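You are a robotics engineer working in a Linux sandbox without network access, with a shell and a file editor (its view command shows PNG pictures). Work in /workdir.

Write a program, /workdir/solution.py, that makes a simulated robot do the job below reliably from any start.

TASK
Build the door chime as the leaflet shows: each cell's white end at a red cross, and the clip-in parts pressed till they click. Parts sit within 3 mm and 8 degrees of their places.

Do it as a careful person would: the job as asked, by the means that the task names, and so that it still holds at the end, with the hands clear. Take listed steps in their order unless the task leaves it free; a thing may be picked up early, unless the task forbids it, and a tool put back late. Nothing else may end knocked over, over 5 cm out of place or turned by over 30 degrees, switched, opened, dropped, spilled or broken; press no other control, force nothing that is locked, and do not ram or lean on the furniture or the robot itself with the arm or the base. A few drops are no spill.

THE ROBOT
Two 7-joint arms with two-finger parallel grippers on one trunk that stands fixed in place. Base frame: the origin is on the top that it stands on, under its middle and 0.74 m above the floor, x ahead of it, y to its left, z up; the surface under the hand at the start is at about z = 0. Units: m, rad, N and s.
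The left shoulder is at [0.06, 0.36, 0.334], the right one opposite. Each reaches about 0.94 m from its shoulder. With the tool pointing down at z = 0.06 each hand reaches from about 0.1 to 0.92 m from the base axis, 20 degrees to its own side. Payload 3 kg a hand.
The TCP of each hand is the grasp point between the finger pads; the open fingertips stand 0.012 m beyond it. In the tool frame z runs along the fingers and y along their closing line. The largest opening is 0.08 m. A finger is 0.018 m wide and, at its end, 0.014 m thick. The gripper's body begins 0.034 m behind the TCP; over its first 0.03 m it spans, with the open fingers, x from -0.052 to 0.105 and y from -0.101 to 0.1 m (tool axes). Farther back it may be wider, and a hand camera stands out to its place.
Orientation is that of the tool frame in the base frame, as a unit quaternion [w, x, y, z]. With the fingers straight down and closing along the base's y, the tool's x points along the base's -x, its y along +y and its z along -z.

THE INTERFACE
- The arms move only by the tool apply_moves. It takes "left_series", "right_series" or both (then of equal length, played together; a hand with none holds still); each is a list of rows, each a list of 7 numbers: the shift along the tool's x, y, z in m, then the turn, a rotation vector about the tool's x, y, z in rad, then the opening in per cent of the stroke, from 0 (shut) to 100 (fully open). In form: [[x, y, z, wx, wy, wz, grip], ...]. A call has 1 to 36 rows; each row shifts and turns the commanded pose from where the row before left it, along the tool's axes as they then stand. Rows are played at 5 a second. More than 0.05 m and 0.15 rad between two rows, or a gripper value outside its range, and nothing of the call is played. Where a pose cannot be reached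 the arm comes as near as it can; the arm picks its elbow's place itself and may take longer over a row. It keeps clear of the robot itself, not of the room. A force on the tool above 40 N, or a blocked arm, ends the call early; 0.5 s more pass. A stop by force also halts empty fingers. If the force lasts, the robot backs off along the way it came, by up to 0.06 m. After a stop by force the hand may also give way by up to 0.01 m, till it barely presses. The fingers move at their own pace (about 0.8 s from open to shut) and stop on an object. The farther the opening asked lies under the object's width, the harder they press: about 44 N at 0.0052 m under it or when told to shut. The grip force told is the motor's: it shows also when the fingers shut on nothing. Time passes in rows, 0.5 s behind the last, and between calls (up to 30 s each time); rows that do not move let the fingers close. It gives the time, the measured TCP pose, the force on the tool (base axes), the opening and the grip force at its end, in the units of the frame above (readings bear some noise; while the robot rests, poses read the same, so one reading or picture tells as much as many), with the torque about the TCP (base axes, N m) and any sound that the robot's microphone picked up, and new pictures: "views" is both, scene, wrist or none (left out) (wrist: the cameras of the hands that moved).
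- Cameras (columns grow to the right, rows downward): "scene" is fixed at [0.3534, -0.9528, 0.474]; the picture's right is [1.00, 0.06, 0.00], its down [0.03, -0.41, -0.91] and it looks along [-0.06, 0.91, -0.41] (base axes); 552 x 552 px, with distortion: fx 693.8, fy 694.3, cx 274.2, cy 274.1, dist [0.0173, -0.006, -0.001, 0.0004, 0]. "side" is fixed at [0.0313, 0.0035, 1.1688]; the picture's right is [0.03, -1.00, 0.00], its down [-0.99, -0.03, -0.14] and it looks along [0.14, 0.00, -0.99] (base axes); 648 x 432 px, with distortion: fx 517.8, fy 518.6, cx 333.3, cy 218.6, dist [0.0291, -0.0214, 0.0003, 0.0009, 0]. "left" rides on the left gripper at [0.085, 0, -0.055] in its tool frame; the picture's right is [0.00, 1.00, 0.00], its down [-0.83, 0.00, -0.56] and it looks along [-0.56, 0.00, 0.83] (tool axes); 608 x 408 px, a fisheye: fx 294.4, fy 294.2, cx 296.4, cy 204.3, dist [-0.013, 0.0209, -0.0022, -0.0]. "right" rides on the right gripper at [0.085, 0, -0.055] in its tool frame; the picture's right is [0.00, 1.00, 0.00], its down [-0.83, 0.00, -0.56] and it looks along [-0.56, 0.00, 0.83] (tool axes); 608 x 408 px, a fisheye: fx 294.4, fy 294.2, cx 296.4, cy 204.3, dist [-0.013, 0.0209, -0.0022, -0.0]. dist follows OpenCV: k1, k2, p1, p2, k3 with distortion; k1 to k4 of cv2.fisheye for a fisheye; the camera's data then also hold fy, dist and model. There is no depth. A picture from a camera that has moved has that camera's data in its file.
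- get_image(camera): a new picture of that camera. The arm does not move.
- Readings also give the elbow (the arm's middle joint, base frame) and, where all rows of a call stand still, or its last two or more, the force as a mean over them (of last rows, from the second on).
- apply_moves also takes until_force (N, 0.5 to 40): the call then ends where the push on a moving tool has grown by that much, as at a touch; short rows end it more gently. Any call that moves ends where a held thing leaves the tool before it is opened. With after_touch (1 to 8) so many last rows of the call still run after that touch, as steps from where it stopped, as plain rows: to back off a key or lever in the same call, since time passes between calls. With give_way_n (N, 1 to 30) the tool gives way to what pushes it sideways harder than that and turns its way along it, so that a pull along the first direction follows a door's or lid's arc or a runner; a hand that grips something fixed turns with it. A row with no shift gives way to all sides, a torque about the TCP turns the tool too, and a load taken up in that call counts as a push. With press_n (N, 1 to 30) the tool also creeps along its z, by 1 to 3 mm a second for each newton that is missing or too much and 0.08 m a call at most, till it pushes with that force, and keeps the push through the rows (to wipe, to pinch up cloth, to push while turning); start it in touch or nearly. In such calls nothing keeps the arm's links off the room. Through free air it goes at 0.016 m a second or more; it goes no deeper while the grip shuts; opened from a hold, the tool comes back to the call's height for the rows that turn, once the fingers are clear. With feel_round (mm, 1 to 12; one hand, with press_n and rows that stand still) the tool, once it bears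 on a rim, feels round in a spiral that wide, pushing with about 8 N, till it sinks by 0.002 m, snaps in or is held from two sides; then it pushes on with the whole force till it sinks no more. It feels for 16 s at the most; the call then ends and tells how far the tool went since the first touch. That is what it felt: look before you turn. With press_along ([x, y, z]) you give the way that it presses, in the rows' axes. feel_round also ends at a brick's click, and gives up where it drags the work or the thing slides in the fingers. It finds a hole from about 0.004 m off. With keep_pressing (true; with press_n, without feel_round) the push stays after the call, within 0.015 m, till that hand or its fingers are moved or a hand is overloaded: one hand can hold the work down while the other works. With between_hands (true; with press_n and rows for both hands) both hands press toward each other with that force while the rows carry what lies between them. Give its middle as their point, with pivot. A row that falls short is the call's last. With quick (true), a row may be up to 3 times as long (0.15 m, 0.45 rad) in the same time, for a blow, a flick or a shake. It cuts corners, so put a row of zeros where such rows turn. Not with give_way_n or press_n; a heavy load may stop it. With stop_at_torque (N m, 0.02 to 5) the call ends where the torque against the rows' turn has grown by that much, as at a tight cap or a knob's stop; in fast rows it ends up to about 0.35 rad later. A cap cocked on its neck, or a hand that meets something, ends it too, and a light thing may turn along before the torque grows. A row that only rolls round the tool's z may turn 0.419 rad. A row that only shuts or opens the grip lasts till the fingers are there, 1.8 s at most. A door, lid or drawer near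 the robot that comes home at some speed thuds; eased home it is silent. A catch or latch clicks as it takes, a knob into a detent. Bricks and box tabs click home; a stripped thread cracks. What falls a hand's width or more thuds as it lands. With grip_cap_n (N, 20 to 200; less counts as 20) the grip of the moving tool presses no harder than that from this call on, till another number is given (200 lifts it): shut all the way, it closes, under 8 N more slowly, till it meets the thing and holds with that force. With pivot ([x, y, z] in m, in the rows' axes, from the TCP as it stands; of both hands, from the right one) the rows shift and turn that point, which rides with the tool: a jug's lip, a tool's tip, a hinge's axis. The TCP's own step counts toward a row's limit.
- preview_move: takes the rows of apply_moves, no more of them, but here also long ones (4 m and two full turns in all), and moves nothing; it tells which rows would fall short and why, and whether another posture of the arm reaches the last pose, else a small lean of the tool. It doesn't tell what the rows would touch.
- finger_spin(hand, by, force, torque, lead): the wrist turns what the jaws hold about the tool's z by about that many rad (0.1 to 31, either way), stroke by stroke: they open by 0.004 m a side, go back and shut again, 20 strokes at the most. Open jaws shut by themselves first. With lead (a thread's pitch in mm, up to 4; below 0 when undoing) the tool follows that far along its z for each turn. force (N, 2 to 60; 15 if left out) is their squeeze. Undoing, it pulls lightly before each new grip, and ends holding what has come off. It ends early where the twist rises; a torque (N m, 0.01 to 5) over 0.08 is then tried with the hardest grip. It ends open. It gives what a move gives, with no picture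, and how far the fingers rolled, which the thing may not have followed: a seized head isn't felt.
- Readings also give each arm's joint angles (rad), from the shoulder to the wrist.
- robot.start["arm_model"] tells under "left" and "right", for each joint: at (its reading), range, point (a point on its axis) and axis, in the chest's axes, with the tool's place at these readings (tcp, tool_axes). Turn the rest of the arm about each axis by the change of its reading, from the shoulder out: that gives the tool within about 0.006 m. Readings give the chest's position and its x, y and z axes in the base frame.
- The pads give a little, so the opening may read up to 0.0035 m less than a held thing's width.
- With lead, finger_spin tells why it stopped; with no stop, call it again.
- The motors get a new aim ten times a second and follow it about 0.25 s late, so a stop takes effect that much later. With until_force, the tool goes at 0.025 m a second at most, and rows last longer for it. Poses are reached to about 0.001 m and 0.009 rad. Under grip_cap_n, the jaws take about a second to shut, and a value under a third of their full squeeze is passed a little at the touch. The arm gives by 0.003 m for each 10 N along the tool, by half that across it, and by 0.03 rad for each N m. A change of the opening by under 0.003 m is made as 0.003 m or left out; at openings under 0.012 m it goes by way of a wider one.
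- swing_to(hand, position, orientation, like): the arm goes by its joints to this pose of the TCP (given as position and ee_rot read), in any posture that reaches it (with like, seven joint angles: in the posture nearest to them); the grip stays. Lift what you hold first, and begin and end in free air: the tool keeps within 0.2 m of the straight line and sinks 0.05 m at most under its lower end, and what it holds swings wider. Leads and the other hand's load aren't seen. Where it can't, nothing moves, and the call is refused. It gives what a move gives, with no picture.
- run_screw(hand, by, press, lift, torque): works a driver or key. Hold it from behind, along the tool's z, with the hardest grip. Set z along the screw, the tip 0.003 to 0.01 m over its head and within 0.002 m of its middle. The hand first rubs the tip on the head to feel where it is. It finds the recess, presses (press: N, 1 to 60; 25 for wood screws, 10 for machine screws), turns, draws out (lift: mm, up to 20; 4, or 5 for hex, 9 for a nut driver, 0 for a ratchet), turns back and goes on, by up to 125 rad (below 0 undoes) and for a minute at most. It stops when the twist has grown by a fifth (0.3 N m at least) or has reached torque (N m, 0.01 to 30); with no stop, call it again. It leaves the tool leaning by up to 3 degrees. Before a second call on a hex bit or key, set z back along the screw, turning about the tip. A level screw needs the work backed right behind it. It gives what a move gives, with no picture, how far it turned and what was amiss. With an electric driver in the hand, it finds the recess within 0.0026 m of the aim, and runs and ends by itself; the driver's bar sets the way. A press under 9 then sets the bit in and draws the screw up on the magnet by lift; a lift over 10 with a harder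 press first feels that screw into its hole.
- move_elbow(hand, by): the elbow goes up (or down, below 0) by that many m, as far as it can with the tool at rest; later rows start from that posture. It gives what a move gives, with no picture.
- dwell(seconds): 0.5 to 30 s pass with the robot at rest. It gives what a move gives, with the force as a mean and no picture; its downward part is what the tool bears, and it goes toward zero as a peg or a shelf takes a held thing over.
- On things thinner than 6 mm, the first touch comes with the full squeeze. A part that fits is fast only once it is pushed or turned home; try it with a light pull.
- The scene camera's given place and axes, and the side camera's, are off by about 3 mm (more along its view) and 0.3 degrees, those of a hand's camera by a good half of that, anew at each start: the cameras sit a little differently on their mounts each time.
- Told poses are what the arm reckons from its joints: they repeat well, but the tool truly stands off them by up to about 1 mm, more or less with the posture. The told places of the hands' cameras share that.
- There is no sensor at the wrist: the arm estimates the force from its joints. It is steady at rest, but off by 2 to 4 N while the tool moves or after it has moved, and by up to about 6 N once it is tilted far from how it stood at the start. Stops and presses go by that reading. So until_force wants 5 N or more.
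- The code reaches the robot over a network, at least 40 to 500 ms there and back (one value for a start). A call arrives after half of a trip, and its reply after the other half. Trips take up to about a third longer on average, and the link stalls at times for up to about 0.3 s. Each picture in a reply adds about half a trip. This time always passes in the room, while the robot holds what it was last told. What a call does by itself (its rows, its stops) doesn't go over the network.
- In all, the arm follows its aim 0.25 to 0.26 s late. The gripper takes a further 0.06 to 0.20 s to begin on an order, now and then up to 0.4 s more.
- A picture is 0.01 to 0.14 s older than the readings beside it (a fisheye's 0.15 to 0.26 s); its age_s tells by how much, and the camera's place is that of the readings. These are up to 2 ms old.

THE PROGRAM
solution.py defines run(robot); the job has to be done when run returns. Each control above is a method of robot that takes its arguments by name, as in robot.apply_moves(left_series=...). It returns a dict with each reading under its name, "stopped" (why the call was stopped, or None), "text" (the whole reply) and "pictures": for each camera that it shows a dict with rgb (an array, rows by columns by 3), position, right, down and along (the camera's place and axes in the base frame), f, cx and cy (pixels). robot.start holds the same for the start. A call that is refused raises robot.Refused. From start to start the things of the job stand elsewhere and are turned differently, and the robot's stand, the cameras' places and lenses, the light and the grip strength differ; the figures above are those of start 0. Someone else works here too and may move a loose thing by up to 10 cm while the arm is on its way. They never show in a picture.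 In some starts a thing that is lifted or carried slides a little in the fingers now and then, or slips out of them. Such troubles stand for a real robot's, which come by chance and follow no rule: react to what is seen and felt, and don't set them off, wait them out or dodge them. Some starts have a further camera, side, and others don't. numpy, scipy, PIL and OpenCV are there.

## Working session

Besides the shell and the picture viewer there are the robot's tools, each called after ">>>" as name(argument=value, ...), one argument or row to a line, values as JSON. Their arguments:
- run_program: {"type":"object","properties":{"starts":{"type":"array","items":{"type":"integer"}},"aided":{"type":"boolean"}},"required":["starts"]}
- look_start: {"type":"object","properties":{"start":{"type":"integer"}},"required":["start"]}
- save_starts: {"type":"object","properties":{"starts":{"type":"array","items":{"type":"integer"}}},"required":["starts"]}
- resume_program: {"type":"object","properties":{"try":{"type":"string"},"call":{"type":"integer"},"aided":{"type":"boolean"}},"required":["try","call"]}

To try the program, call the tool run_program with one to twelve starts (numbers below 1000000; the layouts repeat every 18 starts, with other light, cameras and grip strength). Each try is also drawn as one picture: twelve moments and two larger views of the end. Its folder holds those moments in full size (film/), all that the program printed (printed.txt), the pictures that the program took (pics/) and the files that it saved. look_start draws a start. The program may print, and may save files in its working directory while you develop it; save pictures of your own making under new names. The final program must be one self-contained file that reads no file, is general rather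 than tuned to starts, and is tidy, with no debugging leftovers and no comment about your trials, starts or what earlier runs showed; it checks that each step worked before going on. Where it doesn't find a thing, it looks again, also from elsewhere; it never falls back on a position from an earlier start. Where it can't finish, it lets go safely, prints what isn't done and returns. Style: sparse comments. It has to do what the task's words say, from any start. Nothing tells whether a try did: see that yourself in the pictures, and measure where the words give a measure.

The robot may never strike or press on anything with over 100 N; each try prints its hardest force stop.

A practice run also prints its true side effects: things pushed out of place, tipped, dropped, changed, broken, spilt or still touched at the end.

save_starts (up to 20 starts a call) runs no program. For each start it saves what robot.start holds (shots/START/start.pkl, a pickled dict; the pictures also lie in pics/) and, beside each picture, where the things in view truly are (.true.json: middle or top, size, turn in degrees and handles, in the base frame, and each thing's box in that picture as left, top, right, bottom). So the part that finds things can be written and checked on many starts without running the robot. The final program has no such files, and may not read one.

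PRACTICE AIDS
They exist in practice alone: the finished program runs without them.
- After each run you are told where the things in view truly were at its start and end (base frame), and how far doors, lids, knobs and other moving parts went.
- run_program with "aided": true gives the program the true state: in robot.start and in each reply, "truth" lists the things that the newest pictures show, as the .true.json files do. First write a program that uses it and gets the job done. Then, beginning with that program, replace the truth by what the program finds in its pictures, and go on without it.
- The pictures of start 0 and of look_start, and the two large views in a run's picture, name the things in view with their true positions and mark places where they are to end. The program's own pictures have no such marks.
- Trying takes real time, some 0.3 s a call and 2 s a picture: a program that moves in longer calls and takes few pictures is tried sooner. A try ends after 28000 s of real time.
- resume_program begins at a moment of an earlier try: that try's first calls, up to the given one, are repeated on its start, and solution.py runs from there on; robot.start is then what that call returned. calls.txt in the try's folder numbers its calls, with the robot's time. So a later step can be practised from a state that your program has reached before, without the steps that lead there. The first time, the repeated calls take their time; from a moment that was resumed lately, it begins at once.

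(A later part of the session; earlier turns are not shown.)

```bash
cd /workdir; export OMP_NUM_THREADS=1; python - <<'EOF'
from ed import sub
sub('g_grips.py','''    return [Grip(kind, shifted(over @ grip.pose, lift * up), over[:3, :3] @ grip.across, grip.width + 6 * MM)
            for lift in (4 * MM, 7 * MM, 0) for grip in seat_grips(kind) if kind.clips and abs(up[2]) > 0.5]''',
'''    return [Grip(kind, over @ grip.pose @ frame((aside * MM, 0, -lift * MM)), over[:3, :3] @ grip.across, grip.width + 6 * MM)
            for lift in (4, 6) for aside in (0, 4.5, -4.5) for grip in seat_grips(kind)[:2] if kind.clips and abs(up[2]) > 0.5]''')
EOF
./build.sh exp/log.py; for n in 143 144 146 148 150 152 154; do python rp.py runs/028_start132 $n | grep  "^True" | cut -c1-30; done; W=170 ./lb.sh 028_start127 150 400 | head -120
```

```text
2504 solution.py
True ('left', array([[ 0.99,  
True ('left', array([[ 1.  ,  
True None seatings [('right', 
True None seatings [('right', 
True None seatings [('right', 
True None seatings [('right', 
True ('left', array([[ 1.  ,  
 165.9 hold [0.1 0.0 0.0 mm | 0.0 -0.0 0.0 deg] 0.88 [v019]l
 165.9 plate [-0.1 -0.5 -0.8 mm | -0.0 0.0 0.0 deg] 0.783 
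 168.3 push 15 [-0.5 -0.2 38.2 mm | 0.2 0.0 0.2 deg] False 
 169.2 hold [0.1 0.0 0.0 mm | -0.0 0.0 0.0 deg] 0.897 [v020]l
 169.2 plate [0.2 -0.2 -0.4 mm | -0.0 0.0 -0.0 deg] 0.797 
 171.3 push 15 [-0.2 -0.4 36.5 mm | 0.2 0.0 0.2 deg] False 
 173.3 hold [-0.1 -0.0 -0.0 mm | 0.0 -0.0 -0.0 deg] 0.871 [v021]l
 173.3 plate [0.2 0.1 -0.6 mm | -0.0 0.0 0.1 deg] 0.77 
 178.0 push 15 [1.1 -0.6 9.5 mm | -0.0 0.6 -0.0 deg] False 
 181.4 wiggle [0.9 -0.7 8.6 mm | 0.5 0.6 -0.0 deg] False 
 183.1 push 15 [1.4 -1.0 6.4 mm | 0.5 0.6 -0.0 deg] False 
 183.9 wiggle [1.4 -1.1 6.4 mm | 0.5 0.6 -0.0 deg] False 
 184.9 push 15 [0.8 -0.8 8.2 mm | 0.5 0.5 -0.0 deg] False 
 186.1 hold [0.2 0.0 -0.0 mm | 0.0 -0.0 -0.0 deg] 0.863 [v022]l
 186.1 plate [-0.3 -0.3 -0.9 mm | -0.0 0.0 -0.1 deg] 0.77 
 189.8 push 15 [0.7 -0.5 9.4 mm | 0.3 0.0 0.0 deg] False 
 193.4 wiggle [0.9 -1.4 8.2 mm | 0.5 0.5 0.0 deg] False 
 194.2 push 15 [0.9 -1.4 8.2 mm | 0.3 0.5 0.0 deg] False 
 195.0 wiggle [0.4 -0.3 8.1 mm | 0.3 0.5 0.0 deg] False 
 196.1 push 15 [0.6 -0.2 8.7 mm | 0.3 0.5 0.0 deg] False 
 197.3 hold [0.0 -0.0 -0.0 mm | -0.0 -0.0 0.0 deg] 0.897 [v023]l
 197.3 plate [-0.0 0.1 -0.4 mm | -0.0 0.0 -0.0 deg] 0.765 
 200.3 push 15 [-0.2 -0.4 9.9 mm | 0.3 0.5 0.5 deg] False 
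 203.7 wiggle [1.0 -1.3 9.6 mm | 0.5 0.5 -0.0 deg] False 
 204.5 push 15 [0.9 -1.3 9.6 mm | 0.5 0.5 0.1 deg] False 
 205.3 wiggle [1.1 -0.3 9.4 mm | 0.5 0.5 0.1 deg] False 
 206.9 push 15 [1.0 -1.0 7.3 mm | 0.5 0.5 0.1 deg] False 
 208.1 hold [0.1 0.0 -0.0 mm | 0.0 0.0 -0.0 deg] 0.842 [v024]l
 208.1 plate [-0.1 0.1 -0.8 mm | 0.0 0.0 0.0 deg] 0.794 
 211.3 push 15 [1.3 -0.4 7.2 mm | 0.5 0.5 0.5 deg] False 
 212.1 wiggle [1.2 -0.3 7.2 mm | 0.5 0.5 0.5 deg] False 
 213.1 push 15 [-0.1 -0.9 9.1 mm | 0.5 0.5 -0.1 deg] False 
 213.9 wiggle [-0.1 -0.9 9.0 mm | 0.5 0.5 -0.1 deg] False 
 215.6 push 15 [0.8 -0.8 6.6 mm | 0.5 0.9 -0.2 deg] False 
 216.8 hold [-0.0 -0.0 0.0 mm | -0.0 -0.0 0.0 deg] 0.861 [v025]l
 216.8 plate [0.0 -0.3 -0.6 mm | -0.0 0.0 -0.1 deg] 0.772 
 219.5 push 15 [1.0 -0.4 11.3 mm | 0.1 -0.1 -0.1 deg] False 
 220.7 hold [-0.1 -0.0 0.0 mm | -0.0 -0.0 0.0 deg] 0.887 [v026]l
 220.7 plate [0.0 0.4 -0.7 mm | -0.0 0.0 0.0 deg] 0.787 
 223.9 push 15 [1.2 -0.1 7.7 mm | 0.2 0.6 0.2 deg] False 
 224.7 wiggle [1.2 -0.0 7.6 mm | 0.2 0.6 0.2 deg] False 
 225.7 push 15 [0.6 -1.3 8.5 mm | 0.7 0.5 0.2 deg] False 
 226.5 wiggle [0.6 -1.3 8.5 mm | 0.7 0.5 0.2 deg] False 
 228.1 push 15 [0.9 -0.8 6.4 mm | 0.7 0.5 0.2 deg] False 
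 229.3 PRINT the coil does not go into its place; trying again [v027]l
 245.9 put [0.4 0.3 0.7 mm | 0.2 -0.1 0.0 deg] [v028]l
 250.4 plate [-0.5 0.4 -0.1 mm | -0.0 -0.0 0.1 deg] 0.967 [v029]l
 253.2 inspect coil <coil (1 0 0) 0.824 0.158 0.535 False> [v030]l
 253.2 move coil left (351.6 4.4 12.0 mm) (1 0 0) -> (341.9 -54.1 12.0 mm) (1 0 0) False False 
 257.9 locate [-0.7 -0.1 -0.0 mm | 0.0 -0.0 0.1 deg] 0.773 [v031]l
 260.9 at part [-0.5 0.2 -0.2 mm | -0.3 0.1 0.1 deg] 
 262.4 width -0.0007 
 271.2 put [0.0 -0.1 1.1 mm | 0.0 0.1 0.2 deg] [v032]l
 272.8 move coil left (350.0 -40.1 12.0 mm) (1 0 0) -> (230.0 -60.0 0.0 mm) (0 0 1) False False 
 274.7 locate [0.3 -0.4 -0.0 mm | 0.0 0.0 -0.1 deg] 0.911 [v033]l
 277.9 at part [0.3 0.1 -0.5 mm | 0.0 0.2 0.2 deg] 
 279.6 width -0.0004 
 290.4 put [0.2 -0.4 0.2 mm | -0.0 -0.3 0.2 deg] [v034]l
 292.0 move coil left (230.3 -60.4 16.2 mm) (0 0 1) -> (344.6 298.9 7.0 mm) (0 0 1) True False 
 295.1 locate [1.0 -0.7 -0.0 mm | -0.0 0.0 -0.2 deg] 0.88 [v035]l
 298.1 at part [0.1 0.0 -0.2 mm | 0.0 0.2 0.0 deg] 
 299.3 width -0.0023 
 299.3 hold [-0.4 0.7 -0.0 mm | 0.0 -0.0 -0.0 deg] 0.763 [v036]l
 324.8 hold [0.5 0.1 0.0 mm | -0.0 0.0 0.1 deg] 0.761 [v037]l
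 324.8 plate [0.9 0.4 0.2 mm | -0.0 -0.0 -0.0 deg] 0.704 
 327.9    stop r4 the arm was blocked (arm near the robot's body)[-1.1, -0.5, -2.0] z 70.3 w 21.7 
 327.9 push 15 [-0.2 0.0 39.6 mm | -0.1 -0.1 0.1 deg] False 
 329.2 hold [0.0 0.0 0.0 mm | 0.0 -0.0 0.0 deg] 0.74 [v038]l
 329.2 plate [-0.1 0.1 -0.3 mm | -0.0 -0.0 0.2 deg] 0.814 
 332.1 push 15 [0.1 -0.4 39.1 mm | 0.0 -0.1 -0.1 deg] False 
 333.4 hold [0.0 -0.0 -0.0 mm | -0.0 0.0 -0.0 deg] 0.752 [v039]l
 333.4 plate [-0.1 0.3 0.2 mm | -0.0 -0.0 -0.0 deg] 0.759 
 336.0 push 15 [0.3 -0.2 39.4 mm | 0.2 -0.1 -0.2 deg] False 
 336.8 hold [-0.1 -0.0 -0.0 mm | -0.0 -0.0 0.0 deg] 0.858 [v040]l
 336.8 plate [0.1 -0.1 0.3 mm | -0.0 -0.0 -0.0 deg] 0.702 
 339.1 push 15 [0.0 -0.2 35.5 mm | 0.1 0.0 -0.1 deg] False 
 339.9 hold [-0.1 -0.0 0.0 mm | 0.0 0.0 0.0 deg] 0.879 [v041]l
 339.9 plate [0.2 0.1 -0.0 mm | -0.0 -0.0 -0.0 deg] 0.764 
 341.8 push 15 [-0.6 0.8 36.1 mm | 0.1 0.0 -0.1 deg] False 
 342.8 hold [-0.0 0.0 -0.0 mm | -0.0 -0.0 0.0 deg] 0.896 [v042]l
 342.8 plate [0.2 -0.2 -0.2 mm | -0.0 -0.0 0.0 deg] 0.711 
 344.7 push 15 [-0.4 -1.3 35.5 mm | -0.2 0.1 -0.0 deg] False 
 345.6 hold [0.1 0.0 -0.0 mm | 0.0 0.0 -0.0 deg] 0.865 [v043]l
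 345.6 plate [-0.5 -0.1 -0.0 mm | -0.0 -0.0 -0.0 deg] 0.686 
 347.6    stop r3 the arm was blocked (arm near the robot's body)[0.4, -1.9, -1.2] z 65.2 w 21.7 
 347.6 push 15 [-1.2 1.1 34.5 mm | -0.2 0.1 -0.0 deg] False 
 349.5 hold [0.1 0.0 0.0 mm | -0.0 0.0 0.0 deg] 0.754 [v044]l
 349.5 plate [0.1 0.0 0.3 mm | -0.0 -0.0 0.1 deg] 0.723 
 355.8    stop r18 changed by as much as was asked[2.6, 1.0, 0.4] z 31.7 w 21.7 
 355.8 push 15 [0.7 0.1 1.0 mm | 0.2 0.0 -0.1 deg] False 
 357.8    stop r7 changed by as much as was asked[-0.4, -0.1, 1.0] z 30.1 w 21.7 
 357.8 push 26 [-0.1 0.0 -0.6 mm | -0.3 -0.0 0.2 deg] True 
 369.3 inspect coil <coil (0 0 1) 0.848 0.125 1 False> [v045]l
 369.3 move coil left (349.4 -158.7 16.2 mm) (0 0 1) -> (345.5 247.4 7.0 mm) (0 0 1) True False 
 370.9 locate [0.3 -0.0 -0.0 mm | -0.0 -0.0 0.1 deg] 0.842 [v046]l
 373.9 at part [0.8 -0.3 1.0 mm | -0.1 -0.1 0.2 deg] 
 375.1 width -0.0023 
 375.1 hold [-1.2 0.8 -0.0 mm | 0.0 -0.0 0.1 deg] 0.823 [v047]l
 388.8 hold [-0.1 0.0 -0.0 mm | -0.0 0.0 -0.1 deg] 0.866 [v048]l
 388.8 plate [-1.5 -0.6 -0.3 mm | 0.0 0.0 0.4 deg] 0.769 
 394.8    stop r16 changed by as much as was asked[1.1, -0.1, 1.0] z 33.1 w 21.7 
 394.8 push 15 [-1.1 -0.2 1.1 mm | 0.2 -0.1 0.0 deg] False 
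 396.7    stop r6 changed by as much as was asked[1.4, -0.8, -3.4] z 31.5 w 21.7 
 396.7 push 26 [-0.6 1.0 -0.5 mm | -0.3 -0.0 -0.1 deg] True 
```

```bash
cd /workdir; export OMP_NUM_THREADS=1; cat > /tmp/t.py <<'EOF'
from rp import *
b=rebuild('runs/028_start127',19)
for n in (19,21,27,37,44,48):
    v=loadv('runs/028_start127/v%03d.pkl'%n); arm=b.arms[0]; room=b.room(arm); a=v.d['angles']; T=v.d['tcp']
    goal=shifted(T,(0.031-T[2,3])*EZ)
    path,c=trace(room,a[None],line(T,goal,.01),hand_boxes(.024))
    print(n,a.round(2),T[:3,3].round(3),'x',T[:3,0].round(2),c,(room.arm_gaps(path[0],hand_boxes(.024))[:,1]*1e3).round(),arm.chain.slack(path[0]).round(2))
EOF
python /tmp/t.py; grep -n "preview" runs/028_start127/calls.txt | head -30 | tr '\n' ' '
python - <<'EOF'
import glob,re
for f in sorted(glob.glob('/workdir/runs/02[2-8]_*/log.txt')):
    L=open(f).read().split('\n'); n=0; ts=[]
    for i,l in enumerate(L):
        m=re.search(r' push \d+ \[\S+ \S+ (\S+) mm',l)
        if m and float(m.group(1))>3 and 'False' in l and ('stop' not in L[i-1] or 'blocked' in L[i-1]): n+=1; ts.append((l.split()[0],m.group(1)))
    if n: print(f[14:-8],n,ts[:5])
EOF
```

```text
19 [ 1.77  0.13 -1.77 -3.01  0.7   2.94  2.45] [0.35 0.3  0.08] x [1.   0.   0.01] [0] [ 12.  25.  90. 113. 124.] [0.01 0.   0.09 0.13 0.17]
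21 [ 0.63 -0.14 -1.02 -3.03 -0.55  2.93  3.29] [0.35 0.3  0.09] x [1. 0. 0.] [1] [ 23.  18.  58.  91. 111. 125.] [ 0.   -0.    0.04  0.1   0.14  0.18]
27 [ 2.1  -0.11 -2.5  -2.98 -0.61  3.04  3.34] [0.35 0.3  0.06] x [ 1.    0.   -0.01] [2] [20. 34. 49.] [ 0.08  0.04 -0.07]
37 [ 1.77  0.14 -1.75 -3.    0.73  2.93 -0.7 ] [0.34 0.3  0.08] x [-1.  0. -0.] [0] [ 13.  32.  88. 111. 123.] [0.01 0.01 0.08 0.13 0.17]
44 [ 0.68 -0.13 -1.07 -3.02 -0.59  2.92  0.19] [0.34 0.3  0.09] x [-1.  0.  0.] [1] [ 22.  17.  58.  90. 112. 120.] [ 0.01 -0.    0.04  0.09  0.12  0.16]
48 [ 1.42  0.17 -1.58 -2.96  0.74  2.89  2.25] [0.35 0.25 0.08] x [1.   0.01 0.  ] [1] [ 36.  57.  78.  95. 110. 124.] [0.08 0.1  0.13 0.16 0.19 0.21]
169:169 399.2 s preview_move 171:171 404.9 s preview_move 173:173 408.3 s preview_move 174:174 408.5 s preview_move 175:175 408.8 s preview_move 180:180 420.5 s preview_move 188:188 440.1 s preview_move 192:192 450.8 s preview_move 368:368 880.2 s preview_move 433:433 1043.0 s preview_move 438:438 1053.3 s preview_move 450:450 1085.3 s preview_move 023_start59 8 [('209.4', '35.6'), ('215.6', '11.9'), ('220.5', '8.8'), ('224.8', '7.8'), ('229.3', '6.8')]
025_start109 3 [('149.0', '37.3'), ('151.9', '34.3'), ('155.1', '33.4')]
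028_start127 25 [('168.3', '38.2'), ('171.3', '36.5'), ('178.0', '9.5'), ('183.1', '6.4'), ('184.9', '8.2')]
```

```bash
cd /workdir; export OMP_NUM_THREADS=1; cat > /tmp/t2.py <<'EOF'
from rp import *
for n in (146,148,150,152):
    b=rebuild('runs/028_start132',n); kind,place=b.steps_left()[0]; part=[p for p in b.loose if p.kind is kind][0]
    print(n,'seat',place[:3,3]*1e3,'part',(apply(inverse(b.plate),part.centre)*1e3).round(1))
    room=b.room(b.arms[0],part,True)
    for g in unseating_grips(kind,up_axis(part.pose))[::2]:
        tool=part.pose@g.pose; h=hand_boxes(g.opening).carried(tool[None]); gaps=h.gaps(room.detail)
        j=np.argmin([h.gaps(room.detail[[k]]).min() for k in range(len(room.detail.centres))])
        print('  ',(apply(inverse(b.plate),tool[:3,3])*1e3).round(1),'gap %.1f'%(gaps.min()*1e3),gaps.argmin(),(apply(inverse(b.plate),room.detail.centres[j])*1e3).round(1),(room.detail.halves[j]*1e3).round(1))
EOF
python /tmp/t2.py
```

```text
146 seat [-46.9  50.    0. ] part [-47.   50.   11.1]
   [-46.8  50.2  24.6] gap -1.6 9 [-27.   0.  20.] [ 2.2 42.   2.2]
   [-46.9  45.7  24.7] gap -2.8 8 [-27.   0.  20.] [ 2.2 42.   2.2]
   [-46.8  54.7  24.6] gap 1.4 10 [ 0. 77. 17.] [31. 10. 17.]
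   [-46.8  50.2  26.6] gap -1.1 8 [-27.   0.  20.] [ 2.2 42.   2.2]
   [-46.9  45.7  26.7] gap -4.8 8 [-27.   0.  20.] [ 2.2 42.   2.2]
   [-46.8  54.7  26.6] gap 1.4 10 [ 0. 77. 17.] [31. 10. 17.]
148 seat [-46.9  50.    0. ] part [-47.1  49.7  11.3]
   [-46.8  50.   24.8] gap -1.7 9 [-27.   0.  20.] [ 2.2 42.   2.2]
   [-46.8  45.5  24.9] gap -2.9 8 [-27.   0.  20.] [ 2.2 42.   2.2]
   [-46.8  54.5  24.7] gap 1.4 10 [ 0. 77. 17.] [31. 10. 17.]
   [-46.8  50.   26.8] gap -1.3 8 [-27.   0.  20.] [ 2.2 42.   2.2]
   [-46.8  45.5  26.9] gap -4.9 8 [-27.   0.  20.] [ 2.2 42.   2.2]
   [-46.7  54.5  26.7] gap 1.4 10 [ 0. 77. 17.] [31. 10. 17.]
150 seat [-46.9  50.    0. ] part [-47.2  50.3  10.7]
   [-47.   50.3  24.2] gap -1.2 9 [-27.   0.  20.] [ 2.2 42.   2.2]
   [-47.   45.8  24.2] gap -2.3 9 [-27.   0.  20.] [ 2.2 42.   2.2]
   [-47.   54.8  24.2] gap 1.1 10 [ 0. 77. 17.] [31. 10. 17.]
   [-47.   50.3  26.2] gap -0.7 8 [-27.   0.  20.] [ 2.2 42.   2.2]
   [-47.   45.8  26.2] gap -4.2 8 [-27.   0.  20.] [ 2.2 42.   2.2]
   [-47.   54.8  26.2] gap 1.1 10 [ 0. 77. 17.] [31. 10. 17.]
152 seat [-46.9  50.    0. ] part [-46.8  50.1  11.6]
   [-46.9  50.2  25.1] gap -1.0 8 [-27.   0.  20.] [ 2.2 42.   2.2]
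   [-46.9  45.7  25.1] gap -3.5 8 [-27.   0.  20.] [ 2.2 42.   2.2]
   [-46.8  54.7  25.1] gap 1.4 10 [ 0. 77. 17.] [31. 10. 17.]
   [-46.9  50.2  27.1] gap -1.0 8 [-27.   0.  20.] [ 2.2 42.   2.2]
   [-46.9  45.7  27.1] gap -5.5 8 [-27.   0.  20.] [ 2.2 42.   2.2]
   [-46.8  54.7  27.1] gap 1.4 10 [ 0. 77. 17.] [31. 10. 17.]
```

```bash
cd /workdir; export OMP_NUM_THREADS=1; python - <<'EOF'
from ed import sub
sub('g_grips.py','''    """A pose of the tool in a part's frame, the part's axis between the pads, its width there, and how far to open for it."""

    def __init__(self, kind, pose, across, opening):
        self.pose, self.across, self.shut = pose, across, squared(kind, pose, across)
''','''    """A pose of the tool in a part's frame, the part's axis between the pads, its width there, and how far to open for it.

    margin: the room that has to be left round the hand."""

    def __init__(self, kind, pose, across, opening, margin=1.5 * MM):
        self.pose, self.across, self.shut, self.margin = pose, across, squared(kind, pose, across), margin
''')
sub('g_grips.py','''grip.width + 6 * MM)
            for lift in (4, 6) for aside in (0, 4.5, -4.5)''','''grip.width + 6 * MM, 0.3 * MM)
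            for lift in (4, 6) for aside in (0, 4, -4)''')
sub('i_plan.py','''self.reaches(arm, tool, grip.opening)
''','''self.reaches(arm, tool, grip.opening, grip.margin)
''')
sub('i_plan.py','''    def reaches(self, arm, tool, opening, margin=1.5 * MM, easy=True):''','''    def reaches(self, arm, tool, opening, margin, easy=True):''')
EOF
./build.sh exp/log.py; for n in 143 144 146 148 150 152 154; do python rp.py runs/028_start132 $n | grep  "^True" | cut -c1-30; done; cat fk.sh; ./fk.sh /tmp/o1 "3 - 1" "6 d 2" "8 d 3" "13 s 4"; cat /tmp/o1
```

```text
2506 solution.py
True ('left', array([[ 0.99,  
True ('left', array([[ 1.  ,  
True ('left', array([[ 1.  , -
True ('left', array([[ 1.  , -
True ('left', array([[ 1.  ,  
True ('left', array([[ 1.  , -
True ('left', array([[ 1.  ,  
#!/bin/bash
# fk.sh OUT "args1" "args2" ... : runs the stand-in, two at a time
out=$1; shift; cd /workdir; printf '%s\n' "$@" | xargs -P ${J:-2} -I{} sh -c 'python -u fake.py {} 2>&1 | sed "s/^/[{}] /"' > $out
[3 - 1] The door chime is built.
[3 - 1] RESULT 3 - 1 seated 14 clock 1020 real 161 carry [222, 18, 5, 0] grasps 29 {'preview': 1, '[v': 104}
[6 d 2] the right arm stopped: the held thing left the tool; trying again
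[6 d 2] the right arm stopped: the held thing left the tool; trying again
[6 d 2] the left arm stopped: the held thing left the tool; trying again
[6 d 2] The door chime is built.
[6 d 2] RESULT 6 d 2 seated 14 clock 1302 real 177 carry [316, 5, 2, 32] grasps 38 {'preview': 1, 'again': 3, 'COLLISION': 1, 'FALL': 3, '[v': 127}
[13 s 4] the bar mount has slid in the fingers; trying again
[13 s 4] The door chime is built.
[13 s 4] RESULT 13 s 4 seated 14 clock 1117 real 147 carry [239, 45, 11, 0] grasps 31 {'preview': 8, 'again': 1, 'COLLISION': 1, 'SLIDE': 8, '[v': 112}
[8 d 3] the right arm stopped: the held thing left the tool; trying again
[8 d 3] the left arm stopped: the held thing left the tool; trying again
[8 d 3] The door chime is built.
[8 d 3] RESULT 8 d 3 seated 14 clock 1534 real 199 carry [386, 43, 7, 21] grasps 42 {'preview': 2, 'again': 2, 'COLLISION': 1, 'FALL': 2, '[v': 132}
```

```bash
cd /workdir; grep -h -B4 -A2 COLLISION /tmp/fk/6*d*2* /tmp/fk/13*s*4* /tmp/fk/8*d*3* 2>/dev/null | cut -c1-200 | head -40; ls /tmp/fk | tail -5
```

```text
8msd0
9-0
9-1
9dm7
dbg
```

```bash
cd /workdir; for d in 6d2 13s4 8d3; do grep -h -B4 -A2 COLLISION /tmp/fk/$d/log.txt | cut -c1-200; echo; done; cp -r src src_bak16; ./build.sh exp/log.py
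```

```text
 686.2   [v072] right real 108 cpu 105
 686.2 locate [-0.2 -0.1 0.0 mm | 0.0 0.0 -0.0 deg] 1
 689.4 at part [0.0 0.0 0.0 mm | -0.0 0.0 -0.0 deg]
 689.4       FAKE grasp short resonator pad 0.58
 689.4       FAKE COLLISION table (340.2 302.6 22.2 mm)
 691.0 width -0.00116
 699.3   [v073] right real 109 cpu 105

 814.0   [v095] left real 124 cpu 119
 814.0 locate [0.1 -0.3 0.0 mm | 0.0 -0.0 -0.4 deg] 1
 817.0 at part [-0.0 0.0 0.0 mm | 0.0 -0.0 -0.0 deg]
 817.0       FAKE grasp bar mount pad 0.31
 817.0       FAKE COLLISION table (586.8 153.2 21.9 mm)
 818.6 width -0.00103
 828.7   [v096] left real 124 cpu 120

 258.2   [v023] right real 72 cpu 71
 258.2 locate [-0.1 -0.1 0.0 mm | -0.0 0.0 -0.1 deg] 0.964
 261.5 at part [-0.0 0.0 -0.0 mm | 0.0 -0.0 -0.0 deg]
 261.5       FAKE grasp coil pad 0.68
 261.5       FAKE COLLISION table (145.1 -471.5 24.0 mm)
 263.1 width -0.0019
 267.7   [v024] right real 72 cpu 71

2506 solution.py
```

```bash
cd /workdir; for f in $(ls -t /tmp/fk/*/log.txt | head -16); do echo $f $(stat -c %y $f | cut -c12-19) $(grep -c "COLLISION table" $f); done; grep -n "COLLISION" -B8 fake.py | head -50
```

```text
/tmp/fk/8d3/log.txt 20:04:45 1
/tmp/fk/13s4/log.txt 20:04:09 1
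/tmp/fk/6d2/log.txt 20:01:42 1
/tmp/fk/3-1/log.txt 20:01:25 0
/tmp/fk/3-2/log.txt 17:20:00 0
/tmp/fk/14-2/log.txt 17:19:40 0
/tmp/fk/0-1/log.txt 17:15:50 0
/tmp/fk/7-1/log.txt 17:15:40 0
/tmp/fk/2-1/log.txt 17:14:42 0
/tmp/fk/13-1/log.txt 17:14:33 0
/tmp/fk/11-1/log.txt 17:13:31 0
/tmp/fk/14-1/log.txt 17:13:28 0
/tmp/fk/9-1/log.txt 17:00:49 0
/tmp/fk/6-1/log.txt 16:58:32 1
/tmp/fk/4-1/log.txt 16:58:16 0
/tmp/fk/1-1/log.txt 16:55:58 0
190-                        else: r.st['stopped']='force'; break
191-                    if seat is not None and h<0: r.st['stopped']='force'; break
192-                hit=r.touching(k,P,obst) if until_force or P[2,3]<.25 else None
193-                if hit and until_force and down:
194-                    top=[p for p in r.parts if p.kind.name==hit and p.state=='perched' and np.linalg.norm((p.centre-P[:3,3])[:2])<.02]
195-                    if top and until_force>r.snap[top[0].kind]:
196-                        top[0].state='seated'; top[0].pose=S.shifted(top[0].pose,-.0025*S.EZ); r.st['heard']='snap'; obst=r.obstacles(); r.log('pressed',hit)
197-                    else: r.st['stopped']='force'; r.log('touch',hit); break
198:                elif hit and (hit,round(r.st['clock']/10)) not in r.said: r.said.add((hit,round(r.st['clock']/10))); r.log('COLLISION',hit,P[:3,3])
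--
220-        r.begin(); r.st['clock']+=.4; r.st['pictures']={camera:r.picture(camera)}; return r.rep(camera)
221-    def swing_to(r,hand,like,**kw):
222-        r.begin(); k=hand; q=r.c[k].angles(like)
223-        if q[3]<-2.88: raise r.Refused('folded')
224-        if not r.clear(k,np.linspace(r.q[k],q,12)[1:]).all(): raise r.Refused('meets itself')
225-        dt=.9+1.35*np.abs(q-r.q[k]).max(); r.st['clock']+=dt+.3; obst=r.obstacles([r.held[k]])
226-        for a in np.linspace(r.q[k],q,12):
227-            r.q[k]=a; T=r.tool(k); hit=r.touching(k,T,obst)
228:            if hit: r.log('COLLISION in swing',hit,T[:3,3])
--
232-    s=int(sys.argv[1]); faults=sys.argv[2] if len(sys.argv)>2 else '-'; seed=int(sys.argv[3]) if len(sys.argv)>3 else 0
233-    d=f'/tmp/fk/{s}{faults}{seed}'; os.makedirs(d,exist_ok=True); T=things(s); things=lambda s:T
234-    os.chdir(d); S=load(); r=Fake(S,s,faults,seed*100+s); t=time.time()
235-    if os.environ.get('ONLY'):
236-        keep=eval(os.environ['ONLY']); left=S.Builder.steps_left
237-        S.Builder.steps_left=lambda b:[st for st in left(b) if [i for i,(k,p) in enumerate(S.STEPS) if p is st[1]][0] in keep]
238-    S.run(r)
239-    log=open('log.txt').read()
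240:    print('RESULT',s,faults,seed,'seated',sum(p.state=='seated' for p in r.parts),'clock %.0f real %.0f'%(r.st['clock'],time.time()-t),'carry',getattr(r,'exp',np.zeros(1)).round().astype(int).tolist(),'grasps',log.count('FAKE grasp'),{w:log.count(w) for w in('no way','refused','preview','again','COLLISION','JOINT LIMIT','FALL','MOVED','SLIDE','[v') if w in log})
```

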